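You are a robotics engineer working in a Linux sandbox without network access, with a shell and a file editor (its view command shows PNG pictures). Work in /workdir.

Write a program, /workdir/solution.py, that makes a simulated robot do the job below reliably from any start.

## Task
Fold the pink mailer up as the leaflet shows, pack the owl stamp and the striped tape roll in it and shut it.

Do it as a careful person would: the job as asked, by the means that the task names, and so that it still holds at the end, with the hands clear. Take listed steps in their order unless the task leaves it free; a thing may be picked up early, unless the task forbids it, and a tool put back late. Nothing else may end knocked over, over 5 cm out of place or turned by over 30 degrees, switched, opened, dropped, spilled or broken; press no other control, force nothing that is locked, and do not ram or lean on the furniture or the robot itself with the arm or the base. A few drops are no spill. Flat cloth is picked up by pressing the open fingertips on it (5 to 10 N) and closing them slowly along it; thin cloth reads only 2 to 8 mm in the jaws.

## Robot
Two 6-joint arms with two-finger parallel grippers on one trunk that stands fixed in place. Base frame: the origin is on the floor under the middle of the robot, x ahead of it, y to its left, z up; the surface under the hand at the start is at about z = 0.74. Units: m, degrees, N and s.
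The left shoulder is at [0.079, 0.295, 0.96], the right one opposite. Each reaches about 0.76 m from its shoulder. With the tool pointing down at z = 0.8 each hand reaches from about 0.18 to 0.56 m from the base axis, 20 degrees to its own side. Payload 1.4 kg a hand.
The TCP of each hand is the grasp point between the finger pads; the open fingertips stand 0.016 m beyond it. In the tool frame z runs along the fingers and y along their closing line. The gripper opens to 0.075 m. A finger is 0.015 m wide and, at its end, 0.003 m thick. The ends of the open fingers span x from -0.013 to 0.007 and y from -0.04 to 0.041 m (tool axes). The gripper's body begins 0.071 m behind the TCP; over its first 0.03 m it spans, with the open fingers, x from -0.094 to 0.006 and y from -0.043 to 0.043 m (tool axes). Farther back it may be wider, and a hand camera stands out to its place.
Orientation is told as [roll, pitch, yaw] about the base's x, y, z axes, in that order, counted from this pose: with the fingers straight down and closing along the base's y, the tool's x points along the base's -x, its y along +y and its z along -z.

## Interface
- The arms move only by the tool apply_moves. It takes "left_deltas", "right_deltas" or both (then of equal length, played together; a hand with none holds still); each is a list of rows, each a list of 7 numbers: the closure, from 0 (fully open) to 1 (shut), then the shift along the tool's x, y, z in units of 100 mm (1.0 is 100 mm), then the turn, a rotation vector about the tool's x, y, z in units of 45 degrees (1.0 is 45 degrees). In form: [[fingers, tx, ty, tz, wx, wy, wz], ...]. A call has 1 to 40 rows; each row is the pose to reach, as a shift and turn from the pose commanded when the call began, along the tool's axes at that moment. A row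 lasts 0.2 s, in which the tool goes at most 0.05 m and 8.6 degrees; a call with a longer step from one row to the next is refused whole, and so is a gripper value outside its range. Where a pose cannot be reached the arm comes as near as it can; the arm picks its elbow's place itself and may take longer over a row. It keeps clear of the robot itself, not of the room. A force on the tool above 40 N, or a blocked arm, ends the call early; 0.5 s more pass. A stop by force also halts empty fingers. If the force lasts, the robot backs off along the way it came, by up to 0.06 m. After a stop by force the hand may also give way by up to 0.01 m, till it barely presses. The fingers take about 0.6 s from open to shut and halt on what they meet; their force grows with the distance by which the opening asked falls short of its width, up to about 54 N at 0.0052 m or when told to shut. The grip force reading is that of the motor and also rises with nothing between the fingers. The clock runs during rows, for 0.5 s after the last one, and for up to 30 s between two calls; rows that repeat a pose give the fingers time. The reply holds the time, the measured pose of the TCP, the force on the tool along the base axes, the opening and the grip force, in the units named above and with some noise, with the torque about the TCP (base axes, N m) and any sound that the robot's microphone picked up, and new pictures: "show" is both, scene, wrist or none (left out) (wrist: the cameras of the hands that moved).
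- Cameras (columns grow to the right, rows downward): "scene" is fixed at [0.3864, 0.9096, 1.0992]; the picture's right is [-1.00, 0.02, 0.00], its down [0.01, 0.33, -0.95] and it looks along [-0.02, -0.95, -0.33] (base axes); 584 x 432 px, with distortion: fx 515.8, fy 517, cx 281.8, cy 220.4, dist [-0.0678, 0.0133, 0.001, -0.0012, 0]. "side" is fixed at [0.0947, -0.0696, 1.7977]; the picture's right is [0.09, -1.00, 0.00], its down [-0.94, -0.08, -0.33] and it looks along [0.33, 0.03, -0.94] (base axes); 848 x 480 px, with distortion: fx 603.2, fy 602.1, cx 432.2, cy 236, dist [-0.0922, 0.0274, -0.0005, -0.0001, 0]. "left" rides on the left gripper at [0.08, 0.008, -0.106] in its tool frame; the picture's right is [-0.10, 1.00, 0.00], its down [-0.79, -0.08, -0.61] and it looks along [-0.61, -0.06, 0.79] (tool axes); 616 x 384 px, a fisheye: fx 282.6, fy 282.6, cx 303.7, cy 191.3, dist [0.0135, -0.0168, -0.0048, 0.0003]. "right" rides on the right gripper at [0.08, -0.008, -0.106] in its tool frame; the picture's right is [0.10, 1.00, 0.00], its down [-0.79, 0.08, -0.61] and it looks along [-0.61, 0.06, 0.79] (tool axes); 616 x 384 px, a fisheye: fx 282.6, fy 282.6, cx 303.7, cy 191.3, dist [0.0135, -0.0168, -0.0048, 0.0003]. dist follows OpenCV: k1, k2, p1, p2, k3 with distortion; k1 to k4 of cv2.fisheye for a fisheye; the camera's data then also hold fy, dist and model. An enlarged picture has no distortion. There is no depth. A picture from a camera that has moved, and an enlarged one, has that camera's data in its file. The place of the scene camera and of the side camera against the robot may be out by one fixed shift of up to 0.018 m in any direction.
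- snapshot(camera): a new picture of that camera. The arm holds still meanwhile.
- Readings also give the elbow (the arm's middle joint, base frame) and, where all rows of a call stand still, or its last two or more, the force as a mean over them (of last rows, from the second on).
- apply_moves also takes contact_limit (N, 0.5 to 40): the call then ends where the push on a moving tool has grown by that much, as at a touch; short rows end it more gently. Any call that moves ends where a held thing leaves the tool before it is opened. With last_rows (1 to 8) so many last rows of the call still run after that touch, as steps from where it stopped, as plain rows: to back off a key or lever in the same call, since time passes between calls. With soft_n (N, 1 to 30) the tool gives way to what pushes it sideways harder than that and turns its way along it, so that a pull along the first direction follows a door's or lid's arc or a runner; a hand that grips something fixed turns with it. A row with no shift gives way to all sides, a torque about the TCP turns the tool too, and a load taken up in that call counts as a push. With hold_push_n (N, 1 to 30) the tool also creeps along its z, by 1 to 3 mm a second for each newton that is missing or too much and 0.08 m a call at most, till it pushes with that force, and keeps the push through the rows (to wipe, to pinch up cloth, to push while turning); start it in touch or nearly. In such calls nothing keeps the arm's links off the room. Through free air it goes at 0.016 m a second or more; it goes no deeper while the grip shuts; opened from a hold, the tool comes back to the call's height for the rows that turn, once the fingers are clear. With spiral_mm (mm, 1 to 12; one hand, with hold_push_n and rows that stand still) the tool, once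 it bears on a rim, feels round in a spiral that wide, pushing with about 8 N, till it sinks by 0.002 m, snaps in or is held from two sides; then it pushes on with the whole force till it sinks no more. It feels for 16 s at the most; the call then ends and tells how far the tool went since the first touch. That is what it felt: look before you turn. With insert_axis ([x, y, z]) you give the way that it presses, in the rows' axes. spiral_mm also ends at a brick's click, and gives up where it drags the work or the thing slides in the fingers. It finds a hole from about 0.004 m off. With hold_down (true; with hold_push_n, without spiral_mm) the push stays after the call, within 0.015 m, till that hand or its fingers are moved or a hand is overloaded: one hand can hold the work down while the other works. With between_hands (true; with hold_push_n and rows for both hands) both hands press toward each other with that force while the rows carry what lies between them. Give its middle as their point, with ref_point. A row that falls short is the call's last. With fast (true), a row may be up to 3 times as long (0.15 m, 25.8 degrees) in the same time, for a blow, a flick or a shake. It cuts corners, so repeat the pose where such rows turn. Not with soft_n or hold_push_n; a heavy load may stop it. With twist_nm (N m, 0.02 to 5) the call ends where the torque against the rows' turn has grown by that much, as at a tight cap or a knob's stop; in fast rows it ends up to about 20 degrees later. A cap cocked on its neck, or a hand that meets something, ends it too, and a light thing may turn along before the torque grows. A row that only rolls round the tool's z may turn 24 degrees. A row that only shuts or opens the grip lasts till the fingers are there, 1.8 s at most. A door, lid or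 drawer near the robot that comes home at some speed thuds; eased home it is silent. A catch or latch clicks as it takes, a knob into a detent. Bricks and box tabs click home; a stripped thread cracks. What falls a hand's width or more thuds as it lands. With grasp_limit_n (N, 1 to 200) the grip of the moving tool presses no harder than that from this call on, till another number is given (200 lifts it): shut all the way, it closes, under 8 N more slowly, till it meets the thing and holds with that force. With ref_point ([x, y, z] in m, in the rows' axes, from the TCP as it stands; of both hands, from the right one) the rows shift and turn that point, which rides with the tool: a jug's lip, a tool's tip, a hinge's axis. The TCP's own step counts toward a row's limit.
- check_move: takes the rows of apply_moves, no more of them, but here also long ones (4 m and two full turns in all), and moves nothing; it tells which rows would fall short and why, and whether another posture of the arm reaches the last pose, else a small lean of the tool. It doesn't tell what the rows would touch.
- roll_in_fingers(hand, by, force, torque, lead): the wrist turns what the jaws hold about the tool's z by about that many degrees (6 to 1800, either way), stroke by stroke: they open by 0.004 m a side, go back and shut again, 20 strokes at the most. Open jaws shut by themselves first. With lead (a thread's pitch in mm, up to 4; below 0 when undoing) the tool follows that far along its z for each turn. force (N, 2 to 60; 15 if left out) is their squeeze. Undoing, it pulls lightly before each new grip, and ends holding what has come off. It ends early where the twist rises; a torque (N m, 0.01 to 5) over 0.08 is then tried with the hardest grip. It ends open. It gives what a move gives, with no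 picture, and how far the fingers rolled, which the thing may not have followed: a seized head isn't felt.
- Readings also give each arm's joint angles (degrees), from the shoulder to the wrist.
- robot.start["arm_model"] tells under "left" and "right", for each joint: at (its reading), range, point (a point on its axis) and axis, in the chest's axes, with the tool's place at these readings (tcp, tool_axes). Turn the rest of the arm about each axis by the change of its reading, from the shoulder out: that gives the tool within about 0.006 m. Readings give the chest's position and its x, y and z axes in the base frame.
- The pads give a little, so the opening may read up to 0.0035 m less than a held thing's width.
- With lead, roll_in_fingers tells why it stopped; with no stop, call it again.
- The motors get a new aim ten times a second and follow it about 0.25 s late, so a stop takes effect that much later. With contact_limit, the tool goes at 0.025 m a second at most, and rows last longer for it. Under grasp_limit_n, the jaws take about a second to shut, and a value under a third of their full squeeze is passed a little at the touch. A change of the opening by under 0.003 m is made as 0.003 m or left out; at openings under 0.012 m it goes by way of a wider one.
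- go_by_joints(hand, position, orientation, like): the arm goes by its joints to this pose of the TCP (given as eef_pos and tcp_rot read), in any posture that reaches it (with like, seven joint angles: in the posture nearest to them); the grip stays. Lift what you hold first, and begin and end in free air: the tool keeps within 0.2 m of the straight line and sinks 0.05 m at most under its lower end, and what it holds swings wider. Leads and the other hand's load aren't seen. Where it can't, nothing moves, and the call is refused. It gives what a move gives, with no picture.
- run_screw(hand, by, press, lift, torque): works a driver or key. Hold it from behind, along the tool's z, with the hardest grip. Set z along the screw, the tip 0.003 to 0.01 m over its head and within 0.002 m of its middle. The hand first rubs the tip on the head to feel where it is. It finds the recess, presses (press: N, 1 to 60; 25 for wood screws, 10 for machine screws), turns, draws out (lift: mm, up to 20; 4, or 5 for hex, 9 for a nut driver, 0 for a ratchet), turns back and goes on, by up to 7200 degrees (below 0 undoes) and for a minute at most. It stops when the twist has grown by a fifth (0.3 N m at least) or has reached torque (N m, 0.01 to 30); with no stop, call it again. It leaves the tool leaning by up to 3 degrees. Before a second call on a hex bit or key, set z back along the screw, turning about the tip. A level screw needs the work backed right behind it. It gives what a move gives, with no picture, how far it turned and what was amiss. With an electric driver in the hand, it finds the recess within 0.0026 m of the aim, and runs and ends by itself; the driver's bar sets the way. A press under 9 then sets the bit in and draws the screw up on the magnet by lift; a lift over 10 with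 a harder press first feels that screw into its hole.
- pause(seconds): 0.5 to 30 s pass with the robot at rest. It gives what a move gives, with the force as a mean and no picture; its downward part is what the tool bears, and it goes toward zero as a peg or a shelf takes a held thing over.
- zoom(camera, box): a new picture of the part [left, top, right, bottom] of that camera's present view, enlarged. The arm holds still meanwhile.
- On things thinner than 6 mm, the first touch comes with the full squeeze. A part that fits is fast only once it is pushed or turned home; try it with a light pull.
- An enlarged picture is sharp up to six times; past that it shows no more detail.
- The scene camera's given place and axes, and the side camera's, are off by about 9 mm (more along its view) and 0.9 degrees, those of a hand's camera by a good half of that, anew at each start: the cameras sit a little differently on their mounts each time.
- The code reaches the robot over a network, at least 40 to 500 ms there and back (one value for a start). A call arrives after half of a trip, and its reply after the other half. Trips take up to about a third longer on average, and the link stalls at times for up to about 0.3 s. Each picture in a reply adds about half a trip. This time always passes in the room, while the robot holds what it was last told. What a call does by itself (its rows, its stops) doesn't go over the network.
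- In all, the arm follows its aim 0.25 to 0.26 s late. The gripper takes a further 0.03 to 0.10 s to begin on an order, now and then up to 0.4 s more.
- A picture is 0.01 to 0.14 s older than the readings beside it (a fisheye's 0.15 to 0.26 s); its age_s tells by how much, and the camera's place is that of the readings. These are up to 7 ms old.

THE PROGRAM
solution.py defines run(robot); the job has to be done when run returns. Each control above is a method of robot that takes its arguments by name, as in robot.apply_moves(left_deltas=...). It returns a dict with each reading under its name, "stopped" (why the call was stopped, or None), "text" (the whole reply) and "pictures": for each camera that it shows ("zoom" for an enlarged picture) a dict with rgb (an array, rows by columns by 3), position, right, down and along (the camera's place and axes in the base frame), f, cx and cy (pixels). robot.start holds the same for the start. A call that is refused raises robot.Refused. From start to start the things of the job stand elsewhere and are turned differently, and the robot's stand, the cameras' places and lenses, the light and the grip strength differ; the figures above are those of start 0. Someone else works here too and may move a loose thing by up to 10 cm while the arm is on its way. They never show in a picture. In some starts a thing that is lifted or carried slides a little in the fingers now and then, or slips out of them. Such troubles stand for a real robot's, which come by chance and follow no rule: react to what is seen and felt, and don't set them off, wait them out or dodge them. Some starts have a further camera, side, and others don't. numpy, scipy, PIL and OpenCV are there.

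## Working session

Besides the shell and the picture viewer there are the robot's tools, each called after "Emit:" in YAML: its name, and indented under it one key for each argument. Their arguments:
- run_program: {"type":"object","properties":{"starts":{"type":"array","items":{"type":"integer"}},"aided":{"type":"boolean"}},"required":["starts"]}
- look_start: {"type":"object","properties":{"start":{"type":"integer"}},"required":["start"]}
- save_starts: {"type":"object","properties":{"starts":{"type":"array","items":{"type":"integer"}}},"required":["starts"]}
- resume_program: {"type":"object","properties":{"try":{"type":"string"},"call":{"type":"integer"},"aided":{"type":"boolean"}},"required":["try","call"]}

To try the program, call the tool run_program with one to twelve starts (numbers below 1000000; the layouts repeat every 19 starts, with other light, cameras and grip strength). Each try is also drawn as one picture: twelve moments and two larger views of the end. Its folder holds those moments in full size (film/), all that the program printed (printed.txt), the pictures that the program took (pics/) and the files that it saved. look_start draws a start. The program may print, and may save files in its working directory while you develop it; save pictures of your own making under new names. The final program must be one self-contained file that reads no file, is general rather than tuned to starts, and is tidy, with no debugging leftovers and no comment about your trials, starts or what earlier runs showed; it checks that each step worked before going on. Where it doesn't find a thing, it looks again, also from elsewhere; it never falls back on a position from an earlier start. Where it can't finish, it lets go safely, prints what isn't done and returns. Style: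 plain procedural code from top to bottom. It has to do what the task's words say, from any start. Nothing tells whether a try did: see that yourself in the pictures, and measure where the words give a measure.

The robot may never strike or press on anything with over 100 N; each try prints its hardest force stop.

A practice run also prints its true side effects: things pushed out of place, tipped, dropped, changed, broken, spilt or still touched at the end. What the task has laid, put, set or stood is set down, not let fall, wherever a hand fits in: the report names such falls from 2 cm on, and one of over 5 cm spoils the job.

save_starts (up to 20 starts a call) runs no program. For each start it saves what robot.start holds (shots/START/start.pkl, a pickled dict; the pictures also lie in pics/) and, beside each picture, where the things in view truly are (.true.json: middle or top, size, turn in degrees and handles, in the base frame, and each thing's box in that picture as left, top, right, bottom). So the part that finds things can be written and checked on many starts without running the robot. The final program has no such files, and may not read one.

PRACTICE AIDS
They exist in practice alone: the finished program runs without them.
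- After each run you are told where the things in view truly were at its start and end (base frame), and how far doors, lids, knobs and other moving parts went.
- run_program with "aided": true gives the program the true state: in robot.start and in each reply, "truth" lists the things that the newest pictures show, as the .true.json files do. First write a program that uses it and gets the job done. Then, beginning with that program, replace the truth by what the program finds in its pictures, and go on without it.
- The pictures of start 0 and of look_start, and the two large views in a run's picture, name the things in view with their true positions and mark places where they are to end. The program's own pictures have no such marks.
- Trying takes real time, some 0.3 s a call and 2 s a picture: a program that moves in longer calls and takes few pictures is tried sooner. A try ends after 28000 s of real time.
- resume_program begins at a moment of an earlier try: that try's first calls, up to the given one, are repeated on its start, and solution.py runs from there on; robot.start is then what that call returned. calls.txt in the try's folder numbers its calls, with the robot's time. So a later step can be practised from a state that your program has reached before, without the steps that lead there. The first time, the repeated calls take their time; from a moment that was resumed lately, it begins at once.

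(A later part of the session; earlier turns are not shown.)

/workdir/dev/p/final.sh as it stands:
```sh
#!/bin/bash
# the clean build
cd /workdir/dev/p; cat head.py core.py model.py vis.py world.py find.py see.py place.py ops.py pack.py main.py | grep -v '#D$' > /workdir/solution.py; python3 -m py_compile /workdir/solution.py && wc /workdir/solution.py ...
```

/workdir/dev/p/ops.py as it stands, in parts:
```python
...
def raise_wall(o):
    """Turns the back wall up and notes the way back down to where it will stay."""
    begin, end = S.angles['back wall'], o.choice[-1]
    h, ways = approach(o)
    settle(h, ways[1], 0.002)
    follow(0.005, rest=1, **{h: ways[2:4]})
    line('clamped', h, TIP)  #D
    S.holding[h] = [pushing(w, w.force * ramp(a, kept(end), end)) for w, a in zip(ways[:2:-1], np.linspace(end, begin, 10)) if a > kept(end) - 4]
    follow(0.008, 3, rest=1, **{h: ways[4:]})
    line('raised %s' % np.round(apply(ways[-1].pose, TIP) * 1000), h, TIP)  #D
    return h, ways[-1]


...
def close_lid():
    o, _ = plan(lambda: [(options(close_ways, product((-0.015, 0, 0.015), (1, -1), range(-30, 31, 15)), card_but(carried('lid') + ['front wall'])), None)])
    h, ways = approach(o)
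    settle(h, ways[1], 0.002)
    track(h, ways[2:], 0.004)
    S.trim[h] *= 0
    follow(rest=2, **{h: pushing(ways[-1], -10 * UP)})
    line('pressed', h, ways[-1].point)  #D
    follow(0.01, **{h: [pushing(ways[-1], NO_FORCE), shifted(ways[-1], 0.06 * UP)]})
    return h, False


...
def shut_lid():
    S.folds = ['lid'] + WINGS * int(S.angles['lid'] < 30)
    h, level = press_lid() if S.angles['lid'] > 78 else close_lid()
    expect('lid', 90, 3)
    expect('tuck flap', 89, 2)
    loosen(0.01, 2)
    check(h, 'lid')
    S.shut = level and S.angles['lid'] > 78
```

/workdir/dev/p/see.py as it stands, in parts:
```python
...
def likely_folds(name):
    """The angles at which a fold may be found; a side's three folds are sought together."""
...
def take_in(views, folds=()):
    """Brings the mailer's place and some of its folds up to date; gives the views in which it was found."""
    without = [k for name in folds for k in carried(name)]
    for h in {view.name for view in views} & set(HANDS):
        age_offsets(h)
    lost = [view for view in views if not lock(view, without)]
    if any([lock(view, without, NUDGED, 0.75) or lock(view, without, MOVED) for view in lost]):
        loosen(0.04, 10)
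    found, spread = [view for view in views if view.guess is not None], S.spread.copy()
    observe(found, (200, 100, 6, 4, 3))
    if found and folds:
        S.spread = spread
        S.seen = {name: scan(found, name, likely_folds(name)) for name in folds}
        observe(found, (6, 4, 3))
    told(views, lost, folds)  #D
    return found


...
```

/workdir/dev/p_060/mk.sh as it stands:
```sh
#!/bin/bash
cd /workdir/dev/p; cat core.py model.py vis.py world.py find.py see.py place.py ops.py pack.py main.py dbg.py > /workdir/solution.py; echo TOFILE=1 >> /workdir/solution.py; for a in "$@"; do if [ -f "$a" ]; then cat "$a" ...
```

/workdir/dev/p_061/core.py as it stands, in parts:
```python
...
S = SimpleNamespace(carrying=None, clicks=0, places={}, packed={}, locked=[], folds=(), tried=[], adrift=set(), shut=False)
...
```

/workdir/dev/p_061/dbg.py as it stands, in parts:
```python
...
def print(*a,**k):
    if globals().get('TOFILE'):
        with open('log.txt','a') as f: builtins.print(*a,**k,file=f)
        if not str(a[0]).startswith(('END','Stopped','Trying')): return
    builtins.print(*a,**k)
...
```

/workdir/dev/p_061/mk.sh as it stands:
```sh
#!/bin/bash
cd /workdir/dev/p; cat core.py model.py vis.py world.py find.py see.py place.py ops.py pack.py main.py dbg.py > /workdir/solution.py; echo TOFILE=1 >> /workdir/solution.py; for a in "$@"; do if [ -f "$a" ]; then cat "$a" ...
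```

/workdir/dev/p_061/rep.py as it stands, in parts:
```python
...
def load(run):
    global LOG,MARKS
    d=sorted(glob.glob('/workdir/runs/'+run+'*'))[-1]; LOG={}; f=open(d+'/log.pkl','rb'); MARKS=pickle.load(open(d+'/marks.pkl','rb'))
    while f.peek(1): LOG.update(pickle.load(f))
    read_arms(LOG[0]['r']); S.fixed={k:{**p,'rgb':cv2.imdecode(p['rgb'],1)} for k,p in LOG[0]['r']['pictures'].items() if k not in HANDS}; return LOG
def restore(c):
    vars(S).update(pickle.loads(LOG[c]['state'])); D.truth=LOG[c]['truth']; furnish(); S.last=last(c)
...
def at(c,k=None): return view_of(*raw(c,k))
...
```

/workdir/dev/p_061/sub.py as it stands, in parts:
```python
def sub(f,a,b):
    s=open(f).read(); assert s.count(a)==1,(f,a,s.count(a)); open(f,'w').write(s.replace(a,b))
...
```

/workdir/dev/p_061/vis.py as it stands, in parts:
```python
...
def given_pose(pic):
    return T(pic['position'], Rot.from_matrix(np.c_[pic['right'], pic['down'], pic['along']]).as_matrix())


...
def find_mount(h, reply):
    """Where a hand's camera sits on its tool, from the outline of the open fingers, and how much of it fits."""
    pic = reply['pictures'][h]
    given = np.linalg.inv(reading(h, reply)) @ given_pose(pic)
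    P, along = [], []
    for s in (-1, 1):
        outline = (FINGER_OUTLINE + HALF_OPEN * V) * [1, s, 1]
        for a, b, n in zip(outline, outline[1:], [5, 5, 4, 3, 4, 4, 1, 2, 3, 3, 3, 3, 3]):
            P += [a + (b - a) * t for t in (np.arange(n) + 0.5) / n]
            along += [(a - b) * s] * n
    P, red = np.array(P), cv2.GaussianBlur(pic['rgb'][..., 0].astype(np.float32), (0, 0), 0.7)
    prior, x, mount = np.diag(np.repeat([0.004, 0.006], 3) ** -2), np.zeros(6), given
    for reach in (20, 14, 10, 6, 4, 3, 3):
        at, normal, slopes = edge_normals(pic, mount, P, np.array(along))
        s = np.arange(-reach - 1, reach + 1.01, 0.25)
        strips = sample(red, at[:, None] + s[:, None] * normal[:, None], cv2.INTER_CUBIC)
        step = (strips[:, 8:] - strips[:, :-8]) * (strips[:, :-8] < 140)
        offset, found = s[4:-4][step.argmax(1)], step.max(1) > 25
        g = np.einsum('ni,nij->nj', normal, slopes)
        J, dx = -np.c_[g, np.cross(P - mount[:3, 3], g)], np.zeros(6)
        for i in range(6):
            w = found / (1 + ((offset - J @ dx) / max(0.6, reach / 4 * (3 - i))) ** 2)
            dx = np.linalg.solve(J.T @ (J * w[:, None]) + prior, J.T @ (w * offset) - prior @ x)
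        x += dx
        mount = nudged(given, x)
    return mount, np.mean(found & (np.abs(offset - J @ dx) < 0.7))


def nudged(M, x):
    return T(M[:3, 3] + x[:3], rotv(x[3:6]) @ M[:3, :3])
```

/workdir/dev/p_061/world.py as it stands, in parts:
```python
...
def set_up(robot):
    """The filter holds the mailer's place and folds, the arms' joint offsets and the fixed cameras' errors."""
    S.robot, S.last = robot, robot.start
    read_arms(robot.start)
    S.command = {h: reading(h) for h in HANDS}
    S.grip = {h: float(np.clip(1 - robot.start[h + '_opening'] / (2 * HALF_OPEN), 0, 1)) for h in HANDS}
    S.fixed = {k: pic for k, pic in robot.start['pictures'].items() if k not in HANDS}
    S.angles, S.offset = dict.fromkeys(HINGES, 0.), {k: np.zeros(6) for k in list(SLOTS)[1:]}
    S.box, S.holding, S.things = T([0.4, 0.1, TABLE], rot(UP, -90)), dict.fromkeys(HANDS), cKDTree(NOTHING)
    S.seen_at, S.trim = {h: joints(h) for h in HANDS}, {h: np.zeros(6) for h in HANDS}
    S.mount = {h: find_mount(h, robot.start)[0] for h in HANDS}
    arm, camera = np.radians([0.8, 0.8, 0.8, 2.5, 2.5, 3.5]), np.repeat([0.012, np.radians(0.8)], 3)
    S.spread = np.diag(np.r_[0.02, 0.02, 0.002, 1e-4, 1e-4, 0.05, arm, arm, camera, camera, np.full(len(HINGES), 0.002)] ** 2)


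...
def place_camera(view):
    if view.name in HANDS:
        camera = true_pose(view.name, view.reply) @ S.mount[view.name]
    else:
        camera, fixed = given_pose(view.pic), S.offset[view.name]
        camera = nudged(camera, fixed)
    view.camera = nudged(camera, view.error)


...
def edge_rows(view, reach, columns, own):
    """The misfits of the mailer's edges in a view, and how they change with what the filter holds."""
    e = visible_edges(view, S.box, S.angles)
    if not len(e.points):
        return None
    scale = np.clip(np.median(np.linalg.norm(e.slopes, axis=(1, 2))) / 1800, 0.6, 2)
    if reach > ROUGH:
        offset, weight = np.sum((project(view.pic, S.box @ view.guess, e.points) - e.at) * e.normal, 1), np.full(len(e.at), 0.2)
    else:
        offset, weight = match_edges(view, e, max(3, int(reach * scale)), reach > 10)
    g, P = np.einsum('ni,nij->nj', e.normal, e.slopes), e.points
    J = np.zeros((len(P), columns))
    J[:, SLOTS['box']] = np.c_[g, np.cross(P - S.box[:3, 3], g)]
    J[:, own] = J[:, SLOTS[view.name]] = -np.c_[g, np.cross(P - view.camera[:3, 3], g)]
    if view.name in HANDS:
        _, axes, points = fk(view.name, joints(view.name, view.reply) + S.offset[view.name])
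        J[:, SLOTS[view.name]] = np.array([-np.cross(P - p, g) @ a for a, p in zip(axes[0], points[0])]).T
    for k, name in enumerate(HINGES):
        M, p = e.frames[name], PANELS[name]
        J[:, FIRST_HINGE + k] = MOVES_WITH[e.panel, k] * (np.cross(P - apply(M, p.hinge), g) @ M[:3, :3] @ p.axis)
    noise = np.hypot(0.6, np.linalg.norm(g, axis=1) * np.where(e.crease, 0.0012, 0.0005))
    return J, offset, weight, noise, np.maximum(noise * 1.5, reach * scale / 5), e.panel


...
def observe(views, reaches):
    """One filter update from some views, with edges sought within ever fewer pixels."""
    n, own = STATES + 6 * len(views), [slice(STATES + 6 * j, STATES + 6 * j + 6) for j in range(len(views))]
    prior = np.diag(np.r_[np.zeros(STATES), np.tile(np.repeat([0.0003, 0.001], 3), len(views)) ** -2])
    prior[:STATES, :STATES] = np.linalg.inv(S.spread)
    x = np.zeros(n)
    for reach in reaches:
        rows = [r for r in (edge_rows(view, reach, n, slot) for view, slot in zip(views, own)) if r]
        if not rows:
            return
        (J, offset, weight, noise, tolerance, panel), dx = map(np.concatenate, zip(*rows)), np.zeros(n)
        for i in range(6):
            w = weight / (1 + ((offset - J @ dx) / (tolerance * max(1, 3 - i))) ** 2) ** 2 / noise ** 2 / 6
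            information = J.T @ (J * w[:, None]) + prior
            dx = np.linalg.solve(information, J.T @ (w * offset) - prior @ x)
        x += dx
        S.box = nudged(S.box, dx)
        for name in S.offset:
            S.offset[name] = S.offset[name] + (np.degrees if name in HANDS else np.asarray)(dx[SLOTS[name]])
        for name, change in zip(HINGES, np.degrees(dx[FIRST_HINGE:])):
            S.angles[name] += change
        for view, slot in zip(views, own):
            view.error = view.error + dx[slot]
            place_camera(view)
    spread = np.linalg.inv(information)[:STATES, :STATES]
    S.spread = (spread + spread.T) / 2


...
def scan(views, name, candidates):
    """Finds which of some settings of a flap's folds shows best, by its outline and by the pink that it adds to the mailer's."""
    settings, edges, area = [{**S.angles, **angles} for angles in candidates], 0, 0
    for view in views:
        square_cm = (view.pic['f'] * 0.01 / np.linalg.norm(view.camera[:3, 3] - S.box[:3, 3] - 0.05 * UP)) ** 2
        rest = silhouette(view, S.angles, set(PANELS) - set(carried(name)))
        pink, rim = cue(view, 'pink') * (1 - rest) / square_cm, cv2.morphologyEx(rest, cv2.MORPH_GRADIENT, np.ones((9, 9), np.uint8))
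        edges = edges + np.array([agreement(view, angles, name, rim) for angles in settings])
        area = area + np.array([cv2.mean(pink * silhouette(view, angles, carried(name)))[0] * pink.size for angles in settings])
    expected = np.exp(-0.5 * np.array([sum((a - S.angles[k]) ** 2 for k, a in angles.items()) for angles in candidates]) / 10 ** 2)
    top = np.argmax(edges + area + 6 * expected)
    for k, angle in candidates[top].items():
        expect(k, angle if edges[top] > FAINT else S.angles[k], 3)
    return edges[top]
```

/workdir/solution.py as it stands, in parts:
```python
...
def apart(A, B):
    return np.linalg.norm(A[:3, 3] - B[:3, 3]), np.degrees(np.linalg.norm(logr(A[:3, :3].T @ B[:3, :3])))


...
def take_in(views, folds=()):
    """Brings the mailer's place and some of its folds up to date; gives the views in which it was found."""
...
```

```bash
cd /workdir/dev/p; export OMP_NUM_THREADS=1 OPENBLAS_NUM_THREADS=1; PYTHONPATH=. python3 - <<'EOF'
from sub import *
sub('see.py',"        S.seen = {name: scan(found, name, likely_folds(name)) for name in folds}\n","        for name in folds:\n            scan(found, name, likely_folds(name))\n")
sub('world.py',"    return edges[top]\n","    S.seen = {**getattr(S, 'seen', {}), name: edges[top]}  #D\n")
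sub('world.py',"np.maximum(noise * 1.5, reach * scale / 5), e.panel","np.maximum(noise * 1.5, reach * scale / 5)")
sub('world.py',"(J, offset, weight, noise, tolerance, panel), dx","(J, offset, weight, noise, tolerance), dx")
sub('world.py',"find_mount(h, robot.start)[0]","find_mount(h, robot.start)")
sub('vis.py',"    return mount, np.mean(found & (np.abs(offset - J @ dx) < 0.7))","    return mount")
sub('vis.py',"from the outline of the open fingers, and how much of it fits.","from the outline of the open fingers.")
sub('world.py',"""        camera, fixed = given_pose(view.pic), S.offset[view.name]
        camera = nudged(camera, fixed)
""","""        camera = nudged(given_pose(view.pic), S.offset[view.name])
""")
sub('ops.py',"    return h, False\n","    return h\n")
sub('ops.py',"else close_lid()\n","else (close_lid(), False)\n")
EOF
cat dry.py | head -45; (python3 dry.py 1 > /tmp/d1.txt 2>&1 &  python3 dry.py 17 > /tmp/d2.txt 2>&1; wait); tail -3 /tmp/d1.txt /tmp/d2.txt | cut -c1-250
```

```text
# dry run of the built solution.py on a perfect kinematic robot: checks planning only.  dry.py start...
import sys,pickle,json,glob,time,os
import numpy as np
from scipy.spatial.transform import Rotation as Rot
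from types import SimpleNamespace
src=open('/workdir/solution.py').read(); rooms=pickle.load(open('/workdir/dev/p/rooms.pkl','rb')); os.chdir('/tmp')
class Refused(Exception): pass
class Fake:
    Refused=Refused
    def __init__(s,n):
        s.start=pickle.load(open('/workdir/shots/%d/start.pkl'%n,'rb'))
        s.r={k:v for k,v in s.start.items() if k not in('pictures','truth')}; s.r['text']=''; s.r['stopped']=None
    def apply_moves(s,**k):
        s.r=dict(s.r); n=0
        for h in G['HANDS']:
            if h+'_deltas' in k:
                R=np.array(k[h+'_deltas']); n=len(R); assert n<=40 and R[:,0].min()>=0 and R[:,0].max()<=1,R[:,0]
                M=[np.eye(4)]+[G['T'](r[1:4]/10,G['rotv'](np.radians(r[4:]*45))) for r in R]
                for a,b in zip(M,M[1:]):
                    d=G['apart'](a,b); assert d[0]<=0.05 and d[1]<=8.6,d
                P=S.command[h]@M[-1]; q=G['ik'](h,P)[0]
                s.r[h+'_eef_pos']=P[:3,3]; s.r[h+'_tcp_rot']=Rot.from_matrix(P[:3,:3]*[-1,1,-1]).as_euler('xyz',degrees=True)
                s.r[h+'_joint angles']=np.insert(q,2,0); s.r[h+'_opening']=0.075*(1-R[-1,0])
        s.r['text']='click'; s.r['time_s']+=0.2*n+0.6; return s.r
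    def pause(s,seconds): s.r['time_s']+=seconds; return s.r
for n in map(int,sys.argv[1:]):
    G={}; exec(src,G); G['TOFILE']=0; S=G['S']; D=G['D']; room=rooms[n]; t0=time.time(); print('=== start',n)
    def survey():
        S.box=G['flat_pose'](*room['box']); S.edge=pickle.load(open('/workdir/dev/p/edges.pkl','rb'))[n]; S.places.update({k:v for k,v in room.items() if k!='box'}); G['furnish']()
    def overview():
        for h in G['HANDS']: G['park'](h)
    def find_item(views,name,middle,span): S.places.setdefault(name,np.array(middle,float)); return True
    def line(t,*a):
        if 'MARK' in t and os.environ.get('V'): print(t,'t%.0f'%S.last['time_s'])
    def note(r):
        S.last=r; S.clicks+=1; return r
    def go_line(o,old=G['go_line']):
        if os.environ.get('V'): old(o)
        elif o.make.__name__ not in('press_ways','clamp_ways'): print(' %s:%s%.0f/%.0f'%(o.make.__name__[:3],o.hand[0],min(o.room,getattr(S,'room',1))*1000,o.cost*1000),end='')
    G.update(survey=survey,overview=overview,find_tray=lambda v:None,find_item=find_item,look=lambda *a,**k:True,take_in=lambda *a,**k:True,picture=lambda *a,**k:None,dump=lambda:None,line=line,retrim=lambda *a:0.,holds=lambda *a:True,note=note,go_line=go_line)
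    G['run'](Fake(n)); print('sim %.0f real %.0f'%(S.last['time_s'],time.time()-t0),flush=True)tail: option used in invalid context -- 3
```

```bash
cd /workdir/dev/p; export OMP_NUM_THREADS=1 OPENBLAS_NUM_THREADS=1; ./mk.sh; (python3 dry.py 1 > /tmp/d1.txt 2>&1 &  python3 dry.py 17 > /tmp/d2.txt 2>&1; wait); for f in /tmp/d1.txt /tmp/d2.txt; do tail -n 4 $f | cut -c1-250; done; cat > x5.py <<'EOF'
exec(open('/workdir/dev/p/rep.py').read())
load('061_start93'); restore(40); v=at(40); b=S.box; o=S.offset['right'].copy(); print(len(take_in([v])),apart(b,S.box),S.offset['right']-o)
restore(33); print(len(take_in([at(c) for c in (31,32,33,34)],['left back ear'])),S.angles['left back ear'])
EOF
python3 x5.py | cut -c1-200; ./final.sh 2>&1 | head -1; grep -n "line(\|truth\|#D\|inject\|mark(" /workdir/solution.py | grep -v "joint_line\|outline"
```

```text
 car:l84/0 pic:r22/2 put:r22/2 pic:r16/3 put:r16/8  move [0.354 0.153 -124.722] -> [0.38 0.131 -87.982] room 45 cost 5/0 n11 from 4 cost 13
 car:l58/0 cur:r45/0 cur:l32/0 ben:r20/8  move [0.38 0.131 -87.982] -> [0.358 0.123 -69.011] room 35 cost 3/0 n75 from 10 cost 4
 car:l85/0 clo:l35/3END cpu118 ['shut the lid'] troubles 0
sim 1091 real 119
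 car:l51/0 cur:r40/0 cur:l37/0  move [0.344 0.112 -75.333] -> [0.415 0.183 -99.795] room 25 cost 1/0 n162 from 11 cost 7
 car:l77/0 ben:r25/1  move [0.415 0.183 -99.795] -> [0.384 0.141 -127.241] room 44 cost 3/0 n237 from None
 car:l67/0 clo:r44/3END cpu100 ['shut the lid'] troubles 0
sim 1126 real 101
0 see r?0.87/0.87 e[4 5 1]   t73 box 250,226,-73,0 lbe=17.3 rbe=16.5
1 (np.float64(0.005065319058952849), np.float64(0.6508189008584956)) [0.437703 0.934345 0.139157 -0.354303 1.01018 -0.010874]
0 see l0.91/0.95 sc0.95/0.95 si0.99/0.98 r1.00/0.98 e[4 -0 1] lbe:16/17.3 [56] t57 box 250,226,-73,0
4 15.528299237415405
 2058 13482 98418 /workdir/solution.py
```

Emit:
run_program:
  starts: [110,111,112,113,114,115,116,117,118,119,120,121]

```text
start 110: the program ran to its end; ended at 1911 s after 867 calls; force stops 0; side effects: none; picture: runs/063_start110/film.png
truly, at the start (base frame, m): pink mailer middle [0.494, 0.221, 0.741], turned -68.0 degrees; owl stamp middle [0.476, -0.126, 0.753], turned -59.0 degrees; pink mailer inside top [0.498, 0.223, 0.743], turned -68.0 degrees; striped tape roll middle [0.55, -0.089, 0.753], turned 116.0 degrees; pink mailer left front ear middle [0.377, 0.29, 0.741], turned to -0.0 degrees (shut 90.0, open 0.0); pink mailer front wall middle [0.417, 0.19, 0.741], turned to 0.0 degrees (shut 90.0, open 0.0); pink mailer left outer wall middle [0.448, 0.332, 0.741], turned to -0.0 degrees (shut 90.0, open 0.0); pink mailer left wall top middle [0.435, 0.365, 0.741], turned to -0.0 degrees (shut 90.0, open 0.0); order tray middle [0.512, -0.108, 0.744], turned -64.0 degrees; pink mailer left inner wall middle [0.422, 0.396, 0.741], turned to -0.0 degrees (shut 90.0, open 0.0); pink mailer right front ear middle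 [0.46, 0.091, 0.741], turned to -0.0 degrees (shut 90.0, open 0.0); pink mailer left back ear middle [0.528, 0.352, 0.741], turned to 0.0 degrees (shut 90.0, open 0.0); pink mailer back wall middle [0.571, 0.253, 0.741], turned to -0.0 degrees (shut 90.0, open 0.0); pink mailer right outer wall middle [0.54, 0.111, 0.741], turned to -0.0 degrees (shut 90.0, open 0.0); pink mailer right inner wall middle [0.566, 0.047, 0.741], turned to -0.0 degrees (shut 90.0, open 0.0); pink mailer right wall top middle [0.553, 0.078, 0.741], turned to -0.0 degrees (shut 90.0, open 0.0)
truly, at the end (base frame, m): pink mailer middle [0.382, 0.134, 0.741], turned -88.0 degrees; owl stamp middle [0.381, 0.098, 0.752], turned 2.0 degrees; pink mailer inside top [0.386, 0.134, 0.743], turned -88.0 degrees; striped tape roll middle [0.379, 0.158, 0.752], turned 158.0 degrees; pink mailer left wall top middle [0.38, 0.219, 0.804], turned to 92.2 degrees (shut 90.0, open 0.0); pink mailer left outer wall middle [0.38, 0.222, 0.773], turned to 89.6 degrees (shut 90.0, open 0.0); pink mailer left lid wing middle [0.381, 0.209, 0.779], turned to 95.6 degrees (shut 90.0, open 0.0); pink mailer left inner wall middle [0.38, 0.215, 0.774], turned to 87.1 degrees (shut 90.0, open 0.0); pink mailer lid middle [0.383, 0.134, 0.802], turned to 91.4 degrees (shut 90.0, open 0.0)
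truly, parts that move: pink mailer left front ear turns from 90 (shut) to 0 (open) degrees: -0 at the start, -58.2 to 172 on the way, 89.5 at the end; pink mailer front wall turns from 90 (shut) to 0 (open) degrees: 0 at the start, 0 to 154.9 on the way, 89.2 at the end; pink mailer left outer wall turns from 90 (shut) to 0 (open) degrees: -0 at the start, -0.2 to 90.5 on the way, 89.6 at the end; pink mailer left wall top turns from 90 (shut) to 0 (open) degrees: -0 at the start, -0.7 to 99.1 on the way, 92.2 at the end; pink mailer left inner wall turns from 90 (shut) to 0 (open) degrees: -0 at the start, -0.5 to 108.9 on the way, 87.1 at the end; pink mailer right front ear turns from 90 (shut) to 0 (open) degrees: -0 at the start, -56.2 to 172 on the way, 89.4 at the end; pink mailer left back ear turns from 90 (shut) to 0 (open) degrees: 0 at the start, 0 to 162.8 on the way, 89.5 at the end; pink mailer back wall turns from 90 (shut) to 0 (open) degrees: -0 at the start, -0.2 to 91.2 on the way, 91.2 at the end

start 111: the program ran to its end; ended at 1794 s after 831 calls; force stops 0; side effects: none; picture: runs/063_start111/film.png
truly, at the start (base frame, m): pink mailer middle [0.31, 0.209, 0.741], turned -97.0 degrees; owl stamp middle [0.403, -0.102, 0.753], turned -65.0 degrees; pink mailer inside top [0.314, 0.209, 0.743], turned -97.0 degrees; striped tape roll middle [0.48, -0.074, 0.753], turned 110.0 degrees; pink mailer left outer wall middle [0.325, 0.329, 0.741], turned to -0.0 degrees (shut 90.0, open 0.0); pink mailer left back ear middle [0.404, 0.306, 0.741], turned to 0.0 degrees (shut 90.0, open 0.0); pink mailer left wall top middle [0.329, 0.363, 0.741], turned to -0.0 degrees (shut 90.0, open 0.0); pink mailer left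 inner wall middle [0.333, 0.397, 0.741], turned to -0.0 degrees (shut 90.0, open 0.0); pink mailer back wall middle [0.393, 0.199, 0.741], turned to -0.0 degrees (shut 90.0, open 0.0); pink mailer left front ear middle [0.242, 0.326, 0.741], turned to -0.0 degrees (shut 90.0, open 0.0); pink mailer left lid wing middle [0.485, 0.289, 0.741], turned to 0.0 degrees (shut 90.0, open 0.0); pink mailer front wall middle [0.228, 0.219, 0.741], turned to 0.0 degrees (shut 90.0, open 0.0); pink mailer lid middle [0.474, 0.19, 0.741], turned to -0.0 degrees (shut 90.0, open 0.0); pink mailer right back ear middle [0.379, 0.093, 0.741], turned to 0.0 degrees (shut 90.0, open 0.0); pink mailer right outer wall middle [0.296, 0.09, 0.741], turned to -0.0 degrees (shut 90.0, open 0.0); pink mailer tuck flap middle [0.551, 0.181, 0.741], turned to -0.0 degrees (shut 90.0, open 0.0)
truly, at the end (base frame, m): pink mailer middle [0.384, 0.133, 0.741], turned -94.0 degrees; owl stamp middle [0.387, 0.164, 0.752], turned -3.0 degrees; pink mailer inside top [0.388, 0.133, 0.743], turned -94.0 degrees; striped tape roll middle [0.384, 0.099, 0.752], turned 102.0 degrees; pink mailer left wall top middle [0.39, 0.218, 0.804], turned to 93.0 degrees (shut 90.0, open 0.0); pink mailer left outer wall middle [0.39, 0.222, 0.773], turned to 89.6 degrees (shut 90.0, open 0.0); pink mailer left lid wing middle [0.39, 0.209, 0.779], turned to 94.1 degrees (shut 90.0, open 0.0); pink mailer left inner wall middle [0.389, 0.215, 0.773], turned to 86.4 degrees (shut 90.0, open 0.0); pink mailer lid middle [0.385, 0.133, 0.802], turned to 91.5 degrees (shut 90.0, open 0.0)
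truly, parts that move: pink mailer left outer wall turns from 90 (shut) to 0 (open) degrees: -0 at the start, -0.2 to 90.5 on the way, 89.6 at the end; pink mailer left back ear turns from 90 (shut) to 0 (open) degrees: 0 at the start, 0 to 164.1 on the way, 89.5 at the end; pink mailer left wall top turns from 90 (shut) to 0 (open) degrees: -0 at the start, -0.7 to 99.1 on the way, 93 at the end; pink mailer left inner wall turns from 90 (shut) to 0 (open) degrees: -0 at the start, -0.1 to 109.7 on the way, 86.4 at the end; pink mailer back wall turns from 90 (shut) to 0 (open) degrees: -0 at the start, -0.1 to 91.2 on the way, 91.2 at the end; pink mailer left front ear turns from 90 (shut) to 0 (open) degrees: -0 at the start, -33.9 to 172 on the way, 89.5 at the end; pink mailer left lid wing turns from 90 (shut) to 0 (open) degrees: 0 at the start, 0 to 172 on the way, 94.1 at the end; pink mailer front wall turns from 90 (shut) to 0 (open) degrees: 0 at the start, 0 to 148.4 on the way, 89.2 at the end
Trying again to pack the stamp and the tape: the tape roll is not in the fingers

start 112: the program ran to its end; ended at 1620 s after 854 calls; force stops 0; side effects: none; picture: runs/063_start112/film.png
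truly, at the start (base frame, m): pink mailer middle [0.25, 0.225, 0.741], turned -73.0 degrees; owl stamp middle [0.287, -0.067, 0.753], turned -93.0 degrees; pink mailer inside top [0.253, 0.226, 0.743], turned -73.0 degrees; striped tape roll middle [0.368, -0.079, 0.753], turned 82.0 degrees; pink mailer back wall middle [0.329, 0.25, 0.741], turned to -0.0 degrees (shut 90.0, open 0.0); pink mailer left back ear middle [0.295, 0.352, 0.741], turned to 0.0 degrees (shut 90.0, open 0.0); pink mailer left outer wall middle [0.214, 0.339, 0.741], turned to -0.0 degrees (shut 90.0, open 0.0); pink mailer left wall top middle [0.203, 0.373, 0.741], turned to -0.0 degrees (shut 90.0, open 0.0); pink mailer left lid wing middle [0.377, 0.369, 0.741], turned to 0.0 degrees (shut 90.0, open 0.0); pink mailer front wall middle [0.171, 0.2, 0.741], turned to 0.0 degrees (shut 90.0, open 0.0); pink mailer lid middle [0.407, 0.274, 0.741], turned to -0.0 degrees (shut 90.0, open 0.0); pink mailer left front ear middle [0.14, 0.303, 0.741], turned to -0.0 degrees (shut 90.0, open 0.0); pink mailer left inner wall middle [0.193, 0.405, 0.741], turned to -0.0 degrees (shut 90.0, open 0.0); pink mailer right back ear middle [0.36, 0.146, 0.741], turned to 0.0 degrees (shut 90.0, open 0.0); pink mailer right outer wall middle [0.286, 0.11, 0.741], turned to -0.0 degrees (shut 90.0, open 0.0); pink mailer right lid wing middle [0.436, 0.178, 0.741], turned to 0.0 degrees (shut 90.0, open 0.0)
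truly, at the end (base frame, m): pink mailer middle [0.369, 0.127, 0.741], turned -79.0 degrees; owl stamp middle [0.363, 0.16, 0.752], turned -169.0 degrees; pink mailer inside top [0.373, 0.128, 0.743], turned -79.0 degrees; striped tape roll middle [0.372, 0.107, 0.752], turned 42.0 degrees; pink mailer left wall top middle [0.353, 0.211, 0.805], turned to 85.0 degrees (shut 90.0, open 0.0); pink mailer left outer wall middle [0.352, 0.214, 0.773], turned to 89.6 degrees (shut 90.0, open 0.0); pink mailer left lid wing middle [0.356, 0.202, 0.779], turned to 92.6 degrees (shut 90.0, open 0.0); pink mailer left inner wall middle [0.354, 0.207, 0.774], turned to 94.3 degrees (shut 90.0, open 0.0)
truly, parts that move: pink mailer back wall turns from 90 (shut) to 0 (open) degrees: -0 at the start, -0.1 to 91.2 on the way, 91.2 at the end; pink mailer left back ear turns from 90 (shut) to 0 (open) degrees: 0 at the start, 0 to 165.7 on the way, 89.5 at the end; pink mailer left outer wall turns from 90 (shut) to 0 (open) degrees: -0 at the start, -0.1 to 90.5 on the way, 89.6 at the end; pink mailer left wall top turns from 90 (shut) to 0 (open) degrees: -0 at the start, -0.5 to 99.2 on the way, 85 at the end; pink mailer left lid wing turns from 90 (shut) to 0 (open) degrees: 0 at the start, 0 to 172 on the way, 92.6 at the end; pink mailer front wall turns from 90 (shut) to 0 (open) degrees: 0 at the start, 0 to 150.4 on the way, 89.2 at the end; pink mailer lid turns from 90 (shut) to 0 (open) degrees: -0 at the start, -1.5 to 91.5 on the way, 91.5 at the end; pink mailer left front ear turns from 90 (shut) to 0 (open) degrees: -0 at the start, -42.2 to 172 on the way, 89.4 at the end

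start 113: the program ran to its end; ended at 1372 s after 860 calls; force stops 0; side effects: none; picture: runs/063_start113/film.png
truly, at the start (base frame, m): pink mailer middle [0.471, 0.235, 0.741], turned -57.0 degrees; owl stamp middle [0.473, -0.136, 0.753], turned -156.0 degrees; pink mailer inside top [0.475, 0.238, 0.743], turned -57.0 degrees; striped tape roll middle [0.5, -0.213, 0.753], turned 19.0 degrees; pink mailer front wall middle [0.402, 0.19, 0.741], turned to 0.0 degrees (shut 90.0, open 0.0); pink mailer left front ear middle [0.344, 0.28, 0.741], turned to -0.0 degrees (shut 90.0, open 0.0); pink mailer right front ear middle [0.462, 0.101, 0.741], turned to -0.0 degrees (shut 90.0, open 0.0); pink mailer left outer wall middle [0.405, 0.336, 0.741], turned to -0.0 degrees (shut 90.0, open 0.0); pink mailer left wall top middle [0.386, 0.365, 0.741], turned to -0.0 degrees (shut 90.0, open 0.0); pink mailer right outer wall middle [0.537, 0.135, 0.741], turned to -0.0 degrees (shut 90.0, open 0.0); pink mailer left inner wall middle [0.368, 0.393, 0.741], turned to -0.0 degrees (shut 90.0, open 0.0); pink mailer back wall middle [0.541, 0.281, 0.741], turned to -0.0 degrees (shut 90.0, open 0.0); pink mailer left back ear middle [0.48, 0.37, 0.741], turned to 0.0 degrees (shut 90.0, open 0.0); pink mailer right wall top middle [0.556, 0.106, 0.741], turned to -0.0 degrees (shut 90.0, open 0.0); pink mailer right back ear middle [0.599, 0.19, 0.741], turned to 0.0 degrees (shut 90.0, open 0.0); pink mailer right inner wall middle [0.575, 0.078, 0.741], turned to -0.0 degrees (shut 90.0, open 0.0)
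truly, at the end (base frame, m): pink mailer middle [0.437, 0.033, 0.741], turned -146.0 degrees; owl stamp middle [0.405, 0.011, 0.752], turned 124.0 degrees; pink mailer inside top [0.439, 0.03, 0.743], turned -146.0 degrees; striped tape roll middle [0.5, -0.213, 0.753], turned 19.0 degrees; pink mailer right lid wing middle [0.383, -0.065, 0.854], turned to 0.1 degrees (shut 90.0, open 0.0); pink mailer tuck flap middle [0.465, -0.007, 0.932], turned to 0.4 degrees (shut 90.0, open 0.0)
truly, parts that move: pink mailer front wall turns from 90 (shut) to 0 (open) degrees: 0 at the start, 0 to 149.9 on the way, 90.4 at the end; pink mailer left front ear turns from 90 (shut) to 0 (open) degrees: -0 at the start, -40.5 to 172 on the way, 89.5 at the end; pink mailer right front ear turns from 90 (shut) to 0 (open) degrees: -0 at the start, -40.5 to 172 on the way, 89.5 at the end; pink mailer left outer wall turns from 90 (shut) to 0 (open) degrees: -0 at the start, -0.2 to 90.5 on the way, 89.6 at the end; pink mailer left wall top turns from 90 (shut) to 0 (open) degrees: -0 at the start, -0.6 to 99.2 on the way, 93.5 at the end; pink mailer right outer wall turns from 90 (shut) to 0 (open) degrees: -0 at the start, -0.2 to 90.4 on the way, 89.6 at the end; pink mailer left inner wall turns from 90 (shut) to 0 (open) degrees: -0 at the start, -0.3 to 108.6 on the way, 85.8 at the end; pink mailer back wall turns from 90 (shut) to 0 (open) degrees: -0 at the start, -0.1 to 90 on the way, 90 at the end
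Trying again to pack the stamp and the tape: no room for the hands
Trying again to pack the stamp and the tape: no room for the hands
Trying again to pack the stamp and the tape: no room for the hands
Trying again to pack the stamp and the tape: no room for the hands
Trying again to pack the stamp and the tape: no room for the hands
Trying again to pack the stamp and the tape: no room for the hands
Trying again to pack the stamp and the tape: no room for the hands
Stopped: could not pack the stamp and the tape. Still to do: pack the stamp and the tape, shut the lid.

start 114: the program ran to its end; ended at 1585 s after 839 calls; force stops 0; side effects: none; picture: runs/063_start114/film.png
truly, at the start (base frame, m): pink mailer middle [0.367, 0.229, 0.741], turned -63.0 degrees; owl stamp middle [0.421, -0.137, 0.753], turned -7.0 degrees; pink mailer inside top [0.37, 0.231, 0.743], turned -63.0 degrees; striped tape roll middle [0.438, -0.057, 0.753], turned 168.0 degrees; pink mailer left front ear middle [0.246, 0.289, 0.741], turned to -0.0 degrees (shut 90.0, open 0.0); pink mailer front wall middle [0.293, 0.192, 0.741], turned to 0.0 degrees (shut 90.0, open 0.0); pink mailer left outer wall middle [0.313, 0.336, 0.741], turned to -0.0 degrees (shut 90.0, open 0.0); pink mailer left wall top middle [0.297, 0.368, 0.741], turned to -0.0 degrees (shut 90.0, open 0.0); pink mailer left inner wall middle [0.282, 0.398, 0.741], turned to -0.0 degrees (shut 90.0, open 0.0); pink mailer left back ear middle [0.391, 0.362, 0.741], turned to 0.0 degrees (shut 90.0, open 0.0); pink mailer back wall middle [0.441, 0.267, 0.741], turned to -0.0 degrees (shut 90.0, open 0.0); pink mailer right front ear middle [0.343, 0.097, 0.741], turned to -0.0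 degrees (shut 90.0, open 0.0); pink mailer right outer wall middle [0.421, 0.122, 0.741], turned to -0.0 degrees (shut 90.0, open 0.0); pink mailer right back ear middle [0.488, 0.17, 0.741], turned to 0.0 degrees (shut 90.0, open 0.0); pink mailer left lid wing middle [0.468, 0.393, 0.741], turned to 0.0 degrees (shut 90.0, open 0.0); pink mailer lid middle [0.514, 0.304, 0.741], turned to -0.0 degrees (shut 90.0, open 0.0)
truly, at the end (base frame, m): pink mailer middle [0.338, 0.122, 0.741], turned -68.0 degrees; owl stamp middle [0.353, 0.092, 0.752], turned 21.0 degrees; pink mailer inside top [0.341, 0.123, 0.743], turned -68.0 degrees; striped tape roll middle [0.325, 0.16, 0.752], turned -128.0 degrees; pink mailer left wall top middle [0.306, 0.201, 0.804], turned to 90.8 degrees (shut 90.0, open 0.0); pink mailer left outer wall middle [0.305, 0.204, 0.773], turned to 89.6 degrees (shut 90.0, open 0.0); pink mailer left lid wing middle [0.311, 0.193, 0.779], turned to 92.7 degrees (shut 90.0, open 0.0); pink mailer left inner wall middle [0.308, 0.197, 0.774], turned to 88.6 degrees (shut 90.0, open 0.0)
truly, parts that move: pink mailer left front ear turns from 90 (shut) to 0 (open) degrees: -0 at the start, -32.3 to 172 on the way, 89.4 at the end; pink mailer front wall turns from 90 (shut) to 0 (open) degrees: 0 at the start, 0 to 148 on the way, 89.2 at the end; pink mailer left outer wall turns from 90 (shut) to 0 (open) degrees: -0 at the start, -0.2 to 90.4 on the way, 89.6 at the end; pink mailer left wall top turns from 90 (shut) to 0 (open) degrees: -0 at the start, -0.8 to 99.2 on the way, 90.8 at the end; pink mailer left inner wall turns from 90 (shut) to 0 (open) degrees: -0 at the start, -0.3 to 103.9 on the way, 88.6 at the end; pink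 mailer left back ear turns from 90 (shut) to 0 (open) degrees: 0 at the start, 0 to 164.9 on the way, 89.5 at the end; pink mailer back wall turns from 90 (shut) to 0 (open) degrees: -0 at the start, -0.1 to 91.2 on the way, 91.2 at the end; pink mailer right front ear turns from 90 (shut) to 0 (open) degrees: -0 at the start, -32.3 to 172 on the way, 89.5 at the end

start 115: the program ran to its end; ended at 1597 s after 755 calls; force stops 0; side effects: none; picture: runs/063_start115/film.png
truly, at the start (base frame, m): pink mailer middle [0.333, 0.11, 0.741], turned -109.0 degrees; owl stamp middle [0.411, -0.25, 0.753], turned -45.0 degrees; pink mailer inside top [0.336, 0.109, 0.743], turned -109.0 degrees; striped tape roll middle [0.474, -0.198, 0.753], turned 130.0 degrees; pink mailer left outer wall middle [0.372, 0.224, 0.741], turned to -0.0 degrees (shut 90.0, open 0.0); pink mailer left back ear middle [0.445, 0.185, 0.741], turned to 0.0 degrees (shut 90.0, open 0.0); pink mailer left wall top middle [0.383, 0.257, 0.741], turned to -0.0 degrees (shut 90.0, open 0.0); pink mailer back wall middle [0.411, 0.083, 0.741], turned to -0.0 degrees (shut 90.0, open 0.0); order tray middle [0.442, -0.225, 0.744], turned -50.0 degrees; pink mailer left front ear middle [0.291, 0.238, 0.741], turned to -0.0 degrees (shut 90.0, open 0.0); pink mailer front wall middle [0.254, 0.137, 0.741], turned to 0.0 degrees (shut 90.0, open 0.0); pink mailer left inner wall middle [0.394, 0.289, 0.741], turned to -0.0 degrees (shut 90.0, open 0.0); pink mailer right inner wall middle [0.271, -0.068, 0.741], turned to -0.0 degrees (shut 90.0, open 0.0); pink mailer left lid wing middle [0.521, 0.151, 0.741], turned to 0.0 degrees (shut 90.0, open 0.0); pink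 mailer lid middle [0.488, 0.057, 0.741], turned to -0.0 degrees (shut 90.0, open 0.0); pink mailer right wall top middle [0.282, -0.036, 0.741], turned to -0.0 degrees (shut 90.0, open 0.0)
truly, at the end (base frame, m): pink mailer middle [0.382, 0.132, 0.741], turned -89.0 degrees; owl stamp middle [0.382, 0.155, 0.752], turned 1.0 degrees; pink mailer inside top [0.386, 0.132, 0.743], turned -89.0 degrees; striped tape roll middle [0.382, 0.103, 0.752], turned -153.0 degrees; pink mailer left wall top middle [0.381, 0.218, 0.804], turned to 93.3 degrees (shut 90.0, open 0.0); pink mailer left outer wall middle [0.381, 0.221, 0.773], turned to 89.6 degrees (shut 90.0, open 0.0); pink mailer left lid wing middle [0.383, 0.208, 0.779], turned to 93.7 degrees (shut 90.0, open 0.0); pink mailer left inner wall middle [0.381, 0.214, 0.773], turned to 86.0 degrees (shut 90.0, open 0.0); pink mailer lid middle [0.383, 0.132, 0.802], turned to 91.5 degrees (shut 90.0, open 0.0)
truly, parts that move: pink mailer left outer wall turns from 90 (shut) to 0 (open) degrees: -0 at the start, -0.2 to 90.5 on the way, 89.6 at the end; pink mailer left back ear turns from 90 (shut) to 0 (open) degrees: 0 at the start, 0 to 168.5 on the way, 89.5 at the end; pink mailer left wall top turns from 90 (shut) to 0 (open) degrees: -0 at the start, -0.7 to 97.8 on the way, 93.3 at the end; pink mailer back wall turns from 90 (shut) to 0 (open) degrees: -0 at the start, -0.1 to 91.2 on the way, 91.2 at the end; pink mailer left front ear turns from 90 (shut) to 0 (open) degrees: -0 at the start, -28.1 to 172 on the way, 89.4 at the end; pink mailer front wall turns from 90 (shut) to 0 (open) degrees: 0 at the start, 0 to 147.2 on the way, 89.2 at the end; pink mailer left inner wall turns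 from 90 (shut) to 0 (open) degrees: -0 at the start, -0.2 to 103.8 on the way, 86 at the end; pink mailer right inner wall turns from 90 (shut) to 0 (open) degrees: -0 at the start, -0.5 to 109.7 on the way, 85.4 at the end

start 116: the program ran to its end; ended at 1853 s after 808 calls; force stops 0; side effects: none; picture: runs/063_start116/film.png
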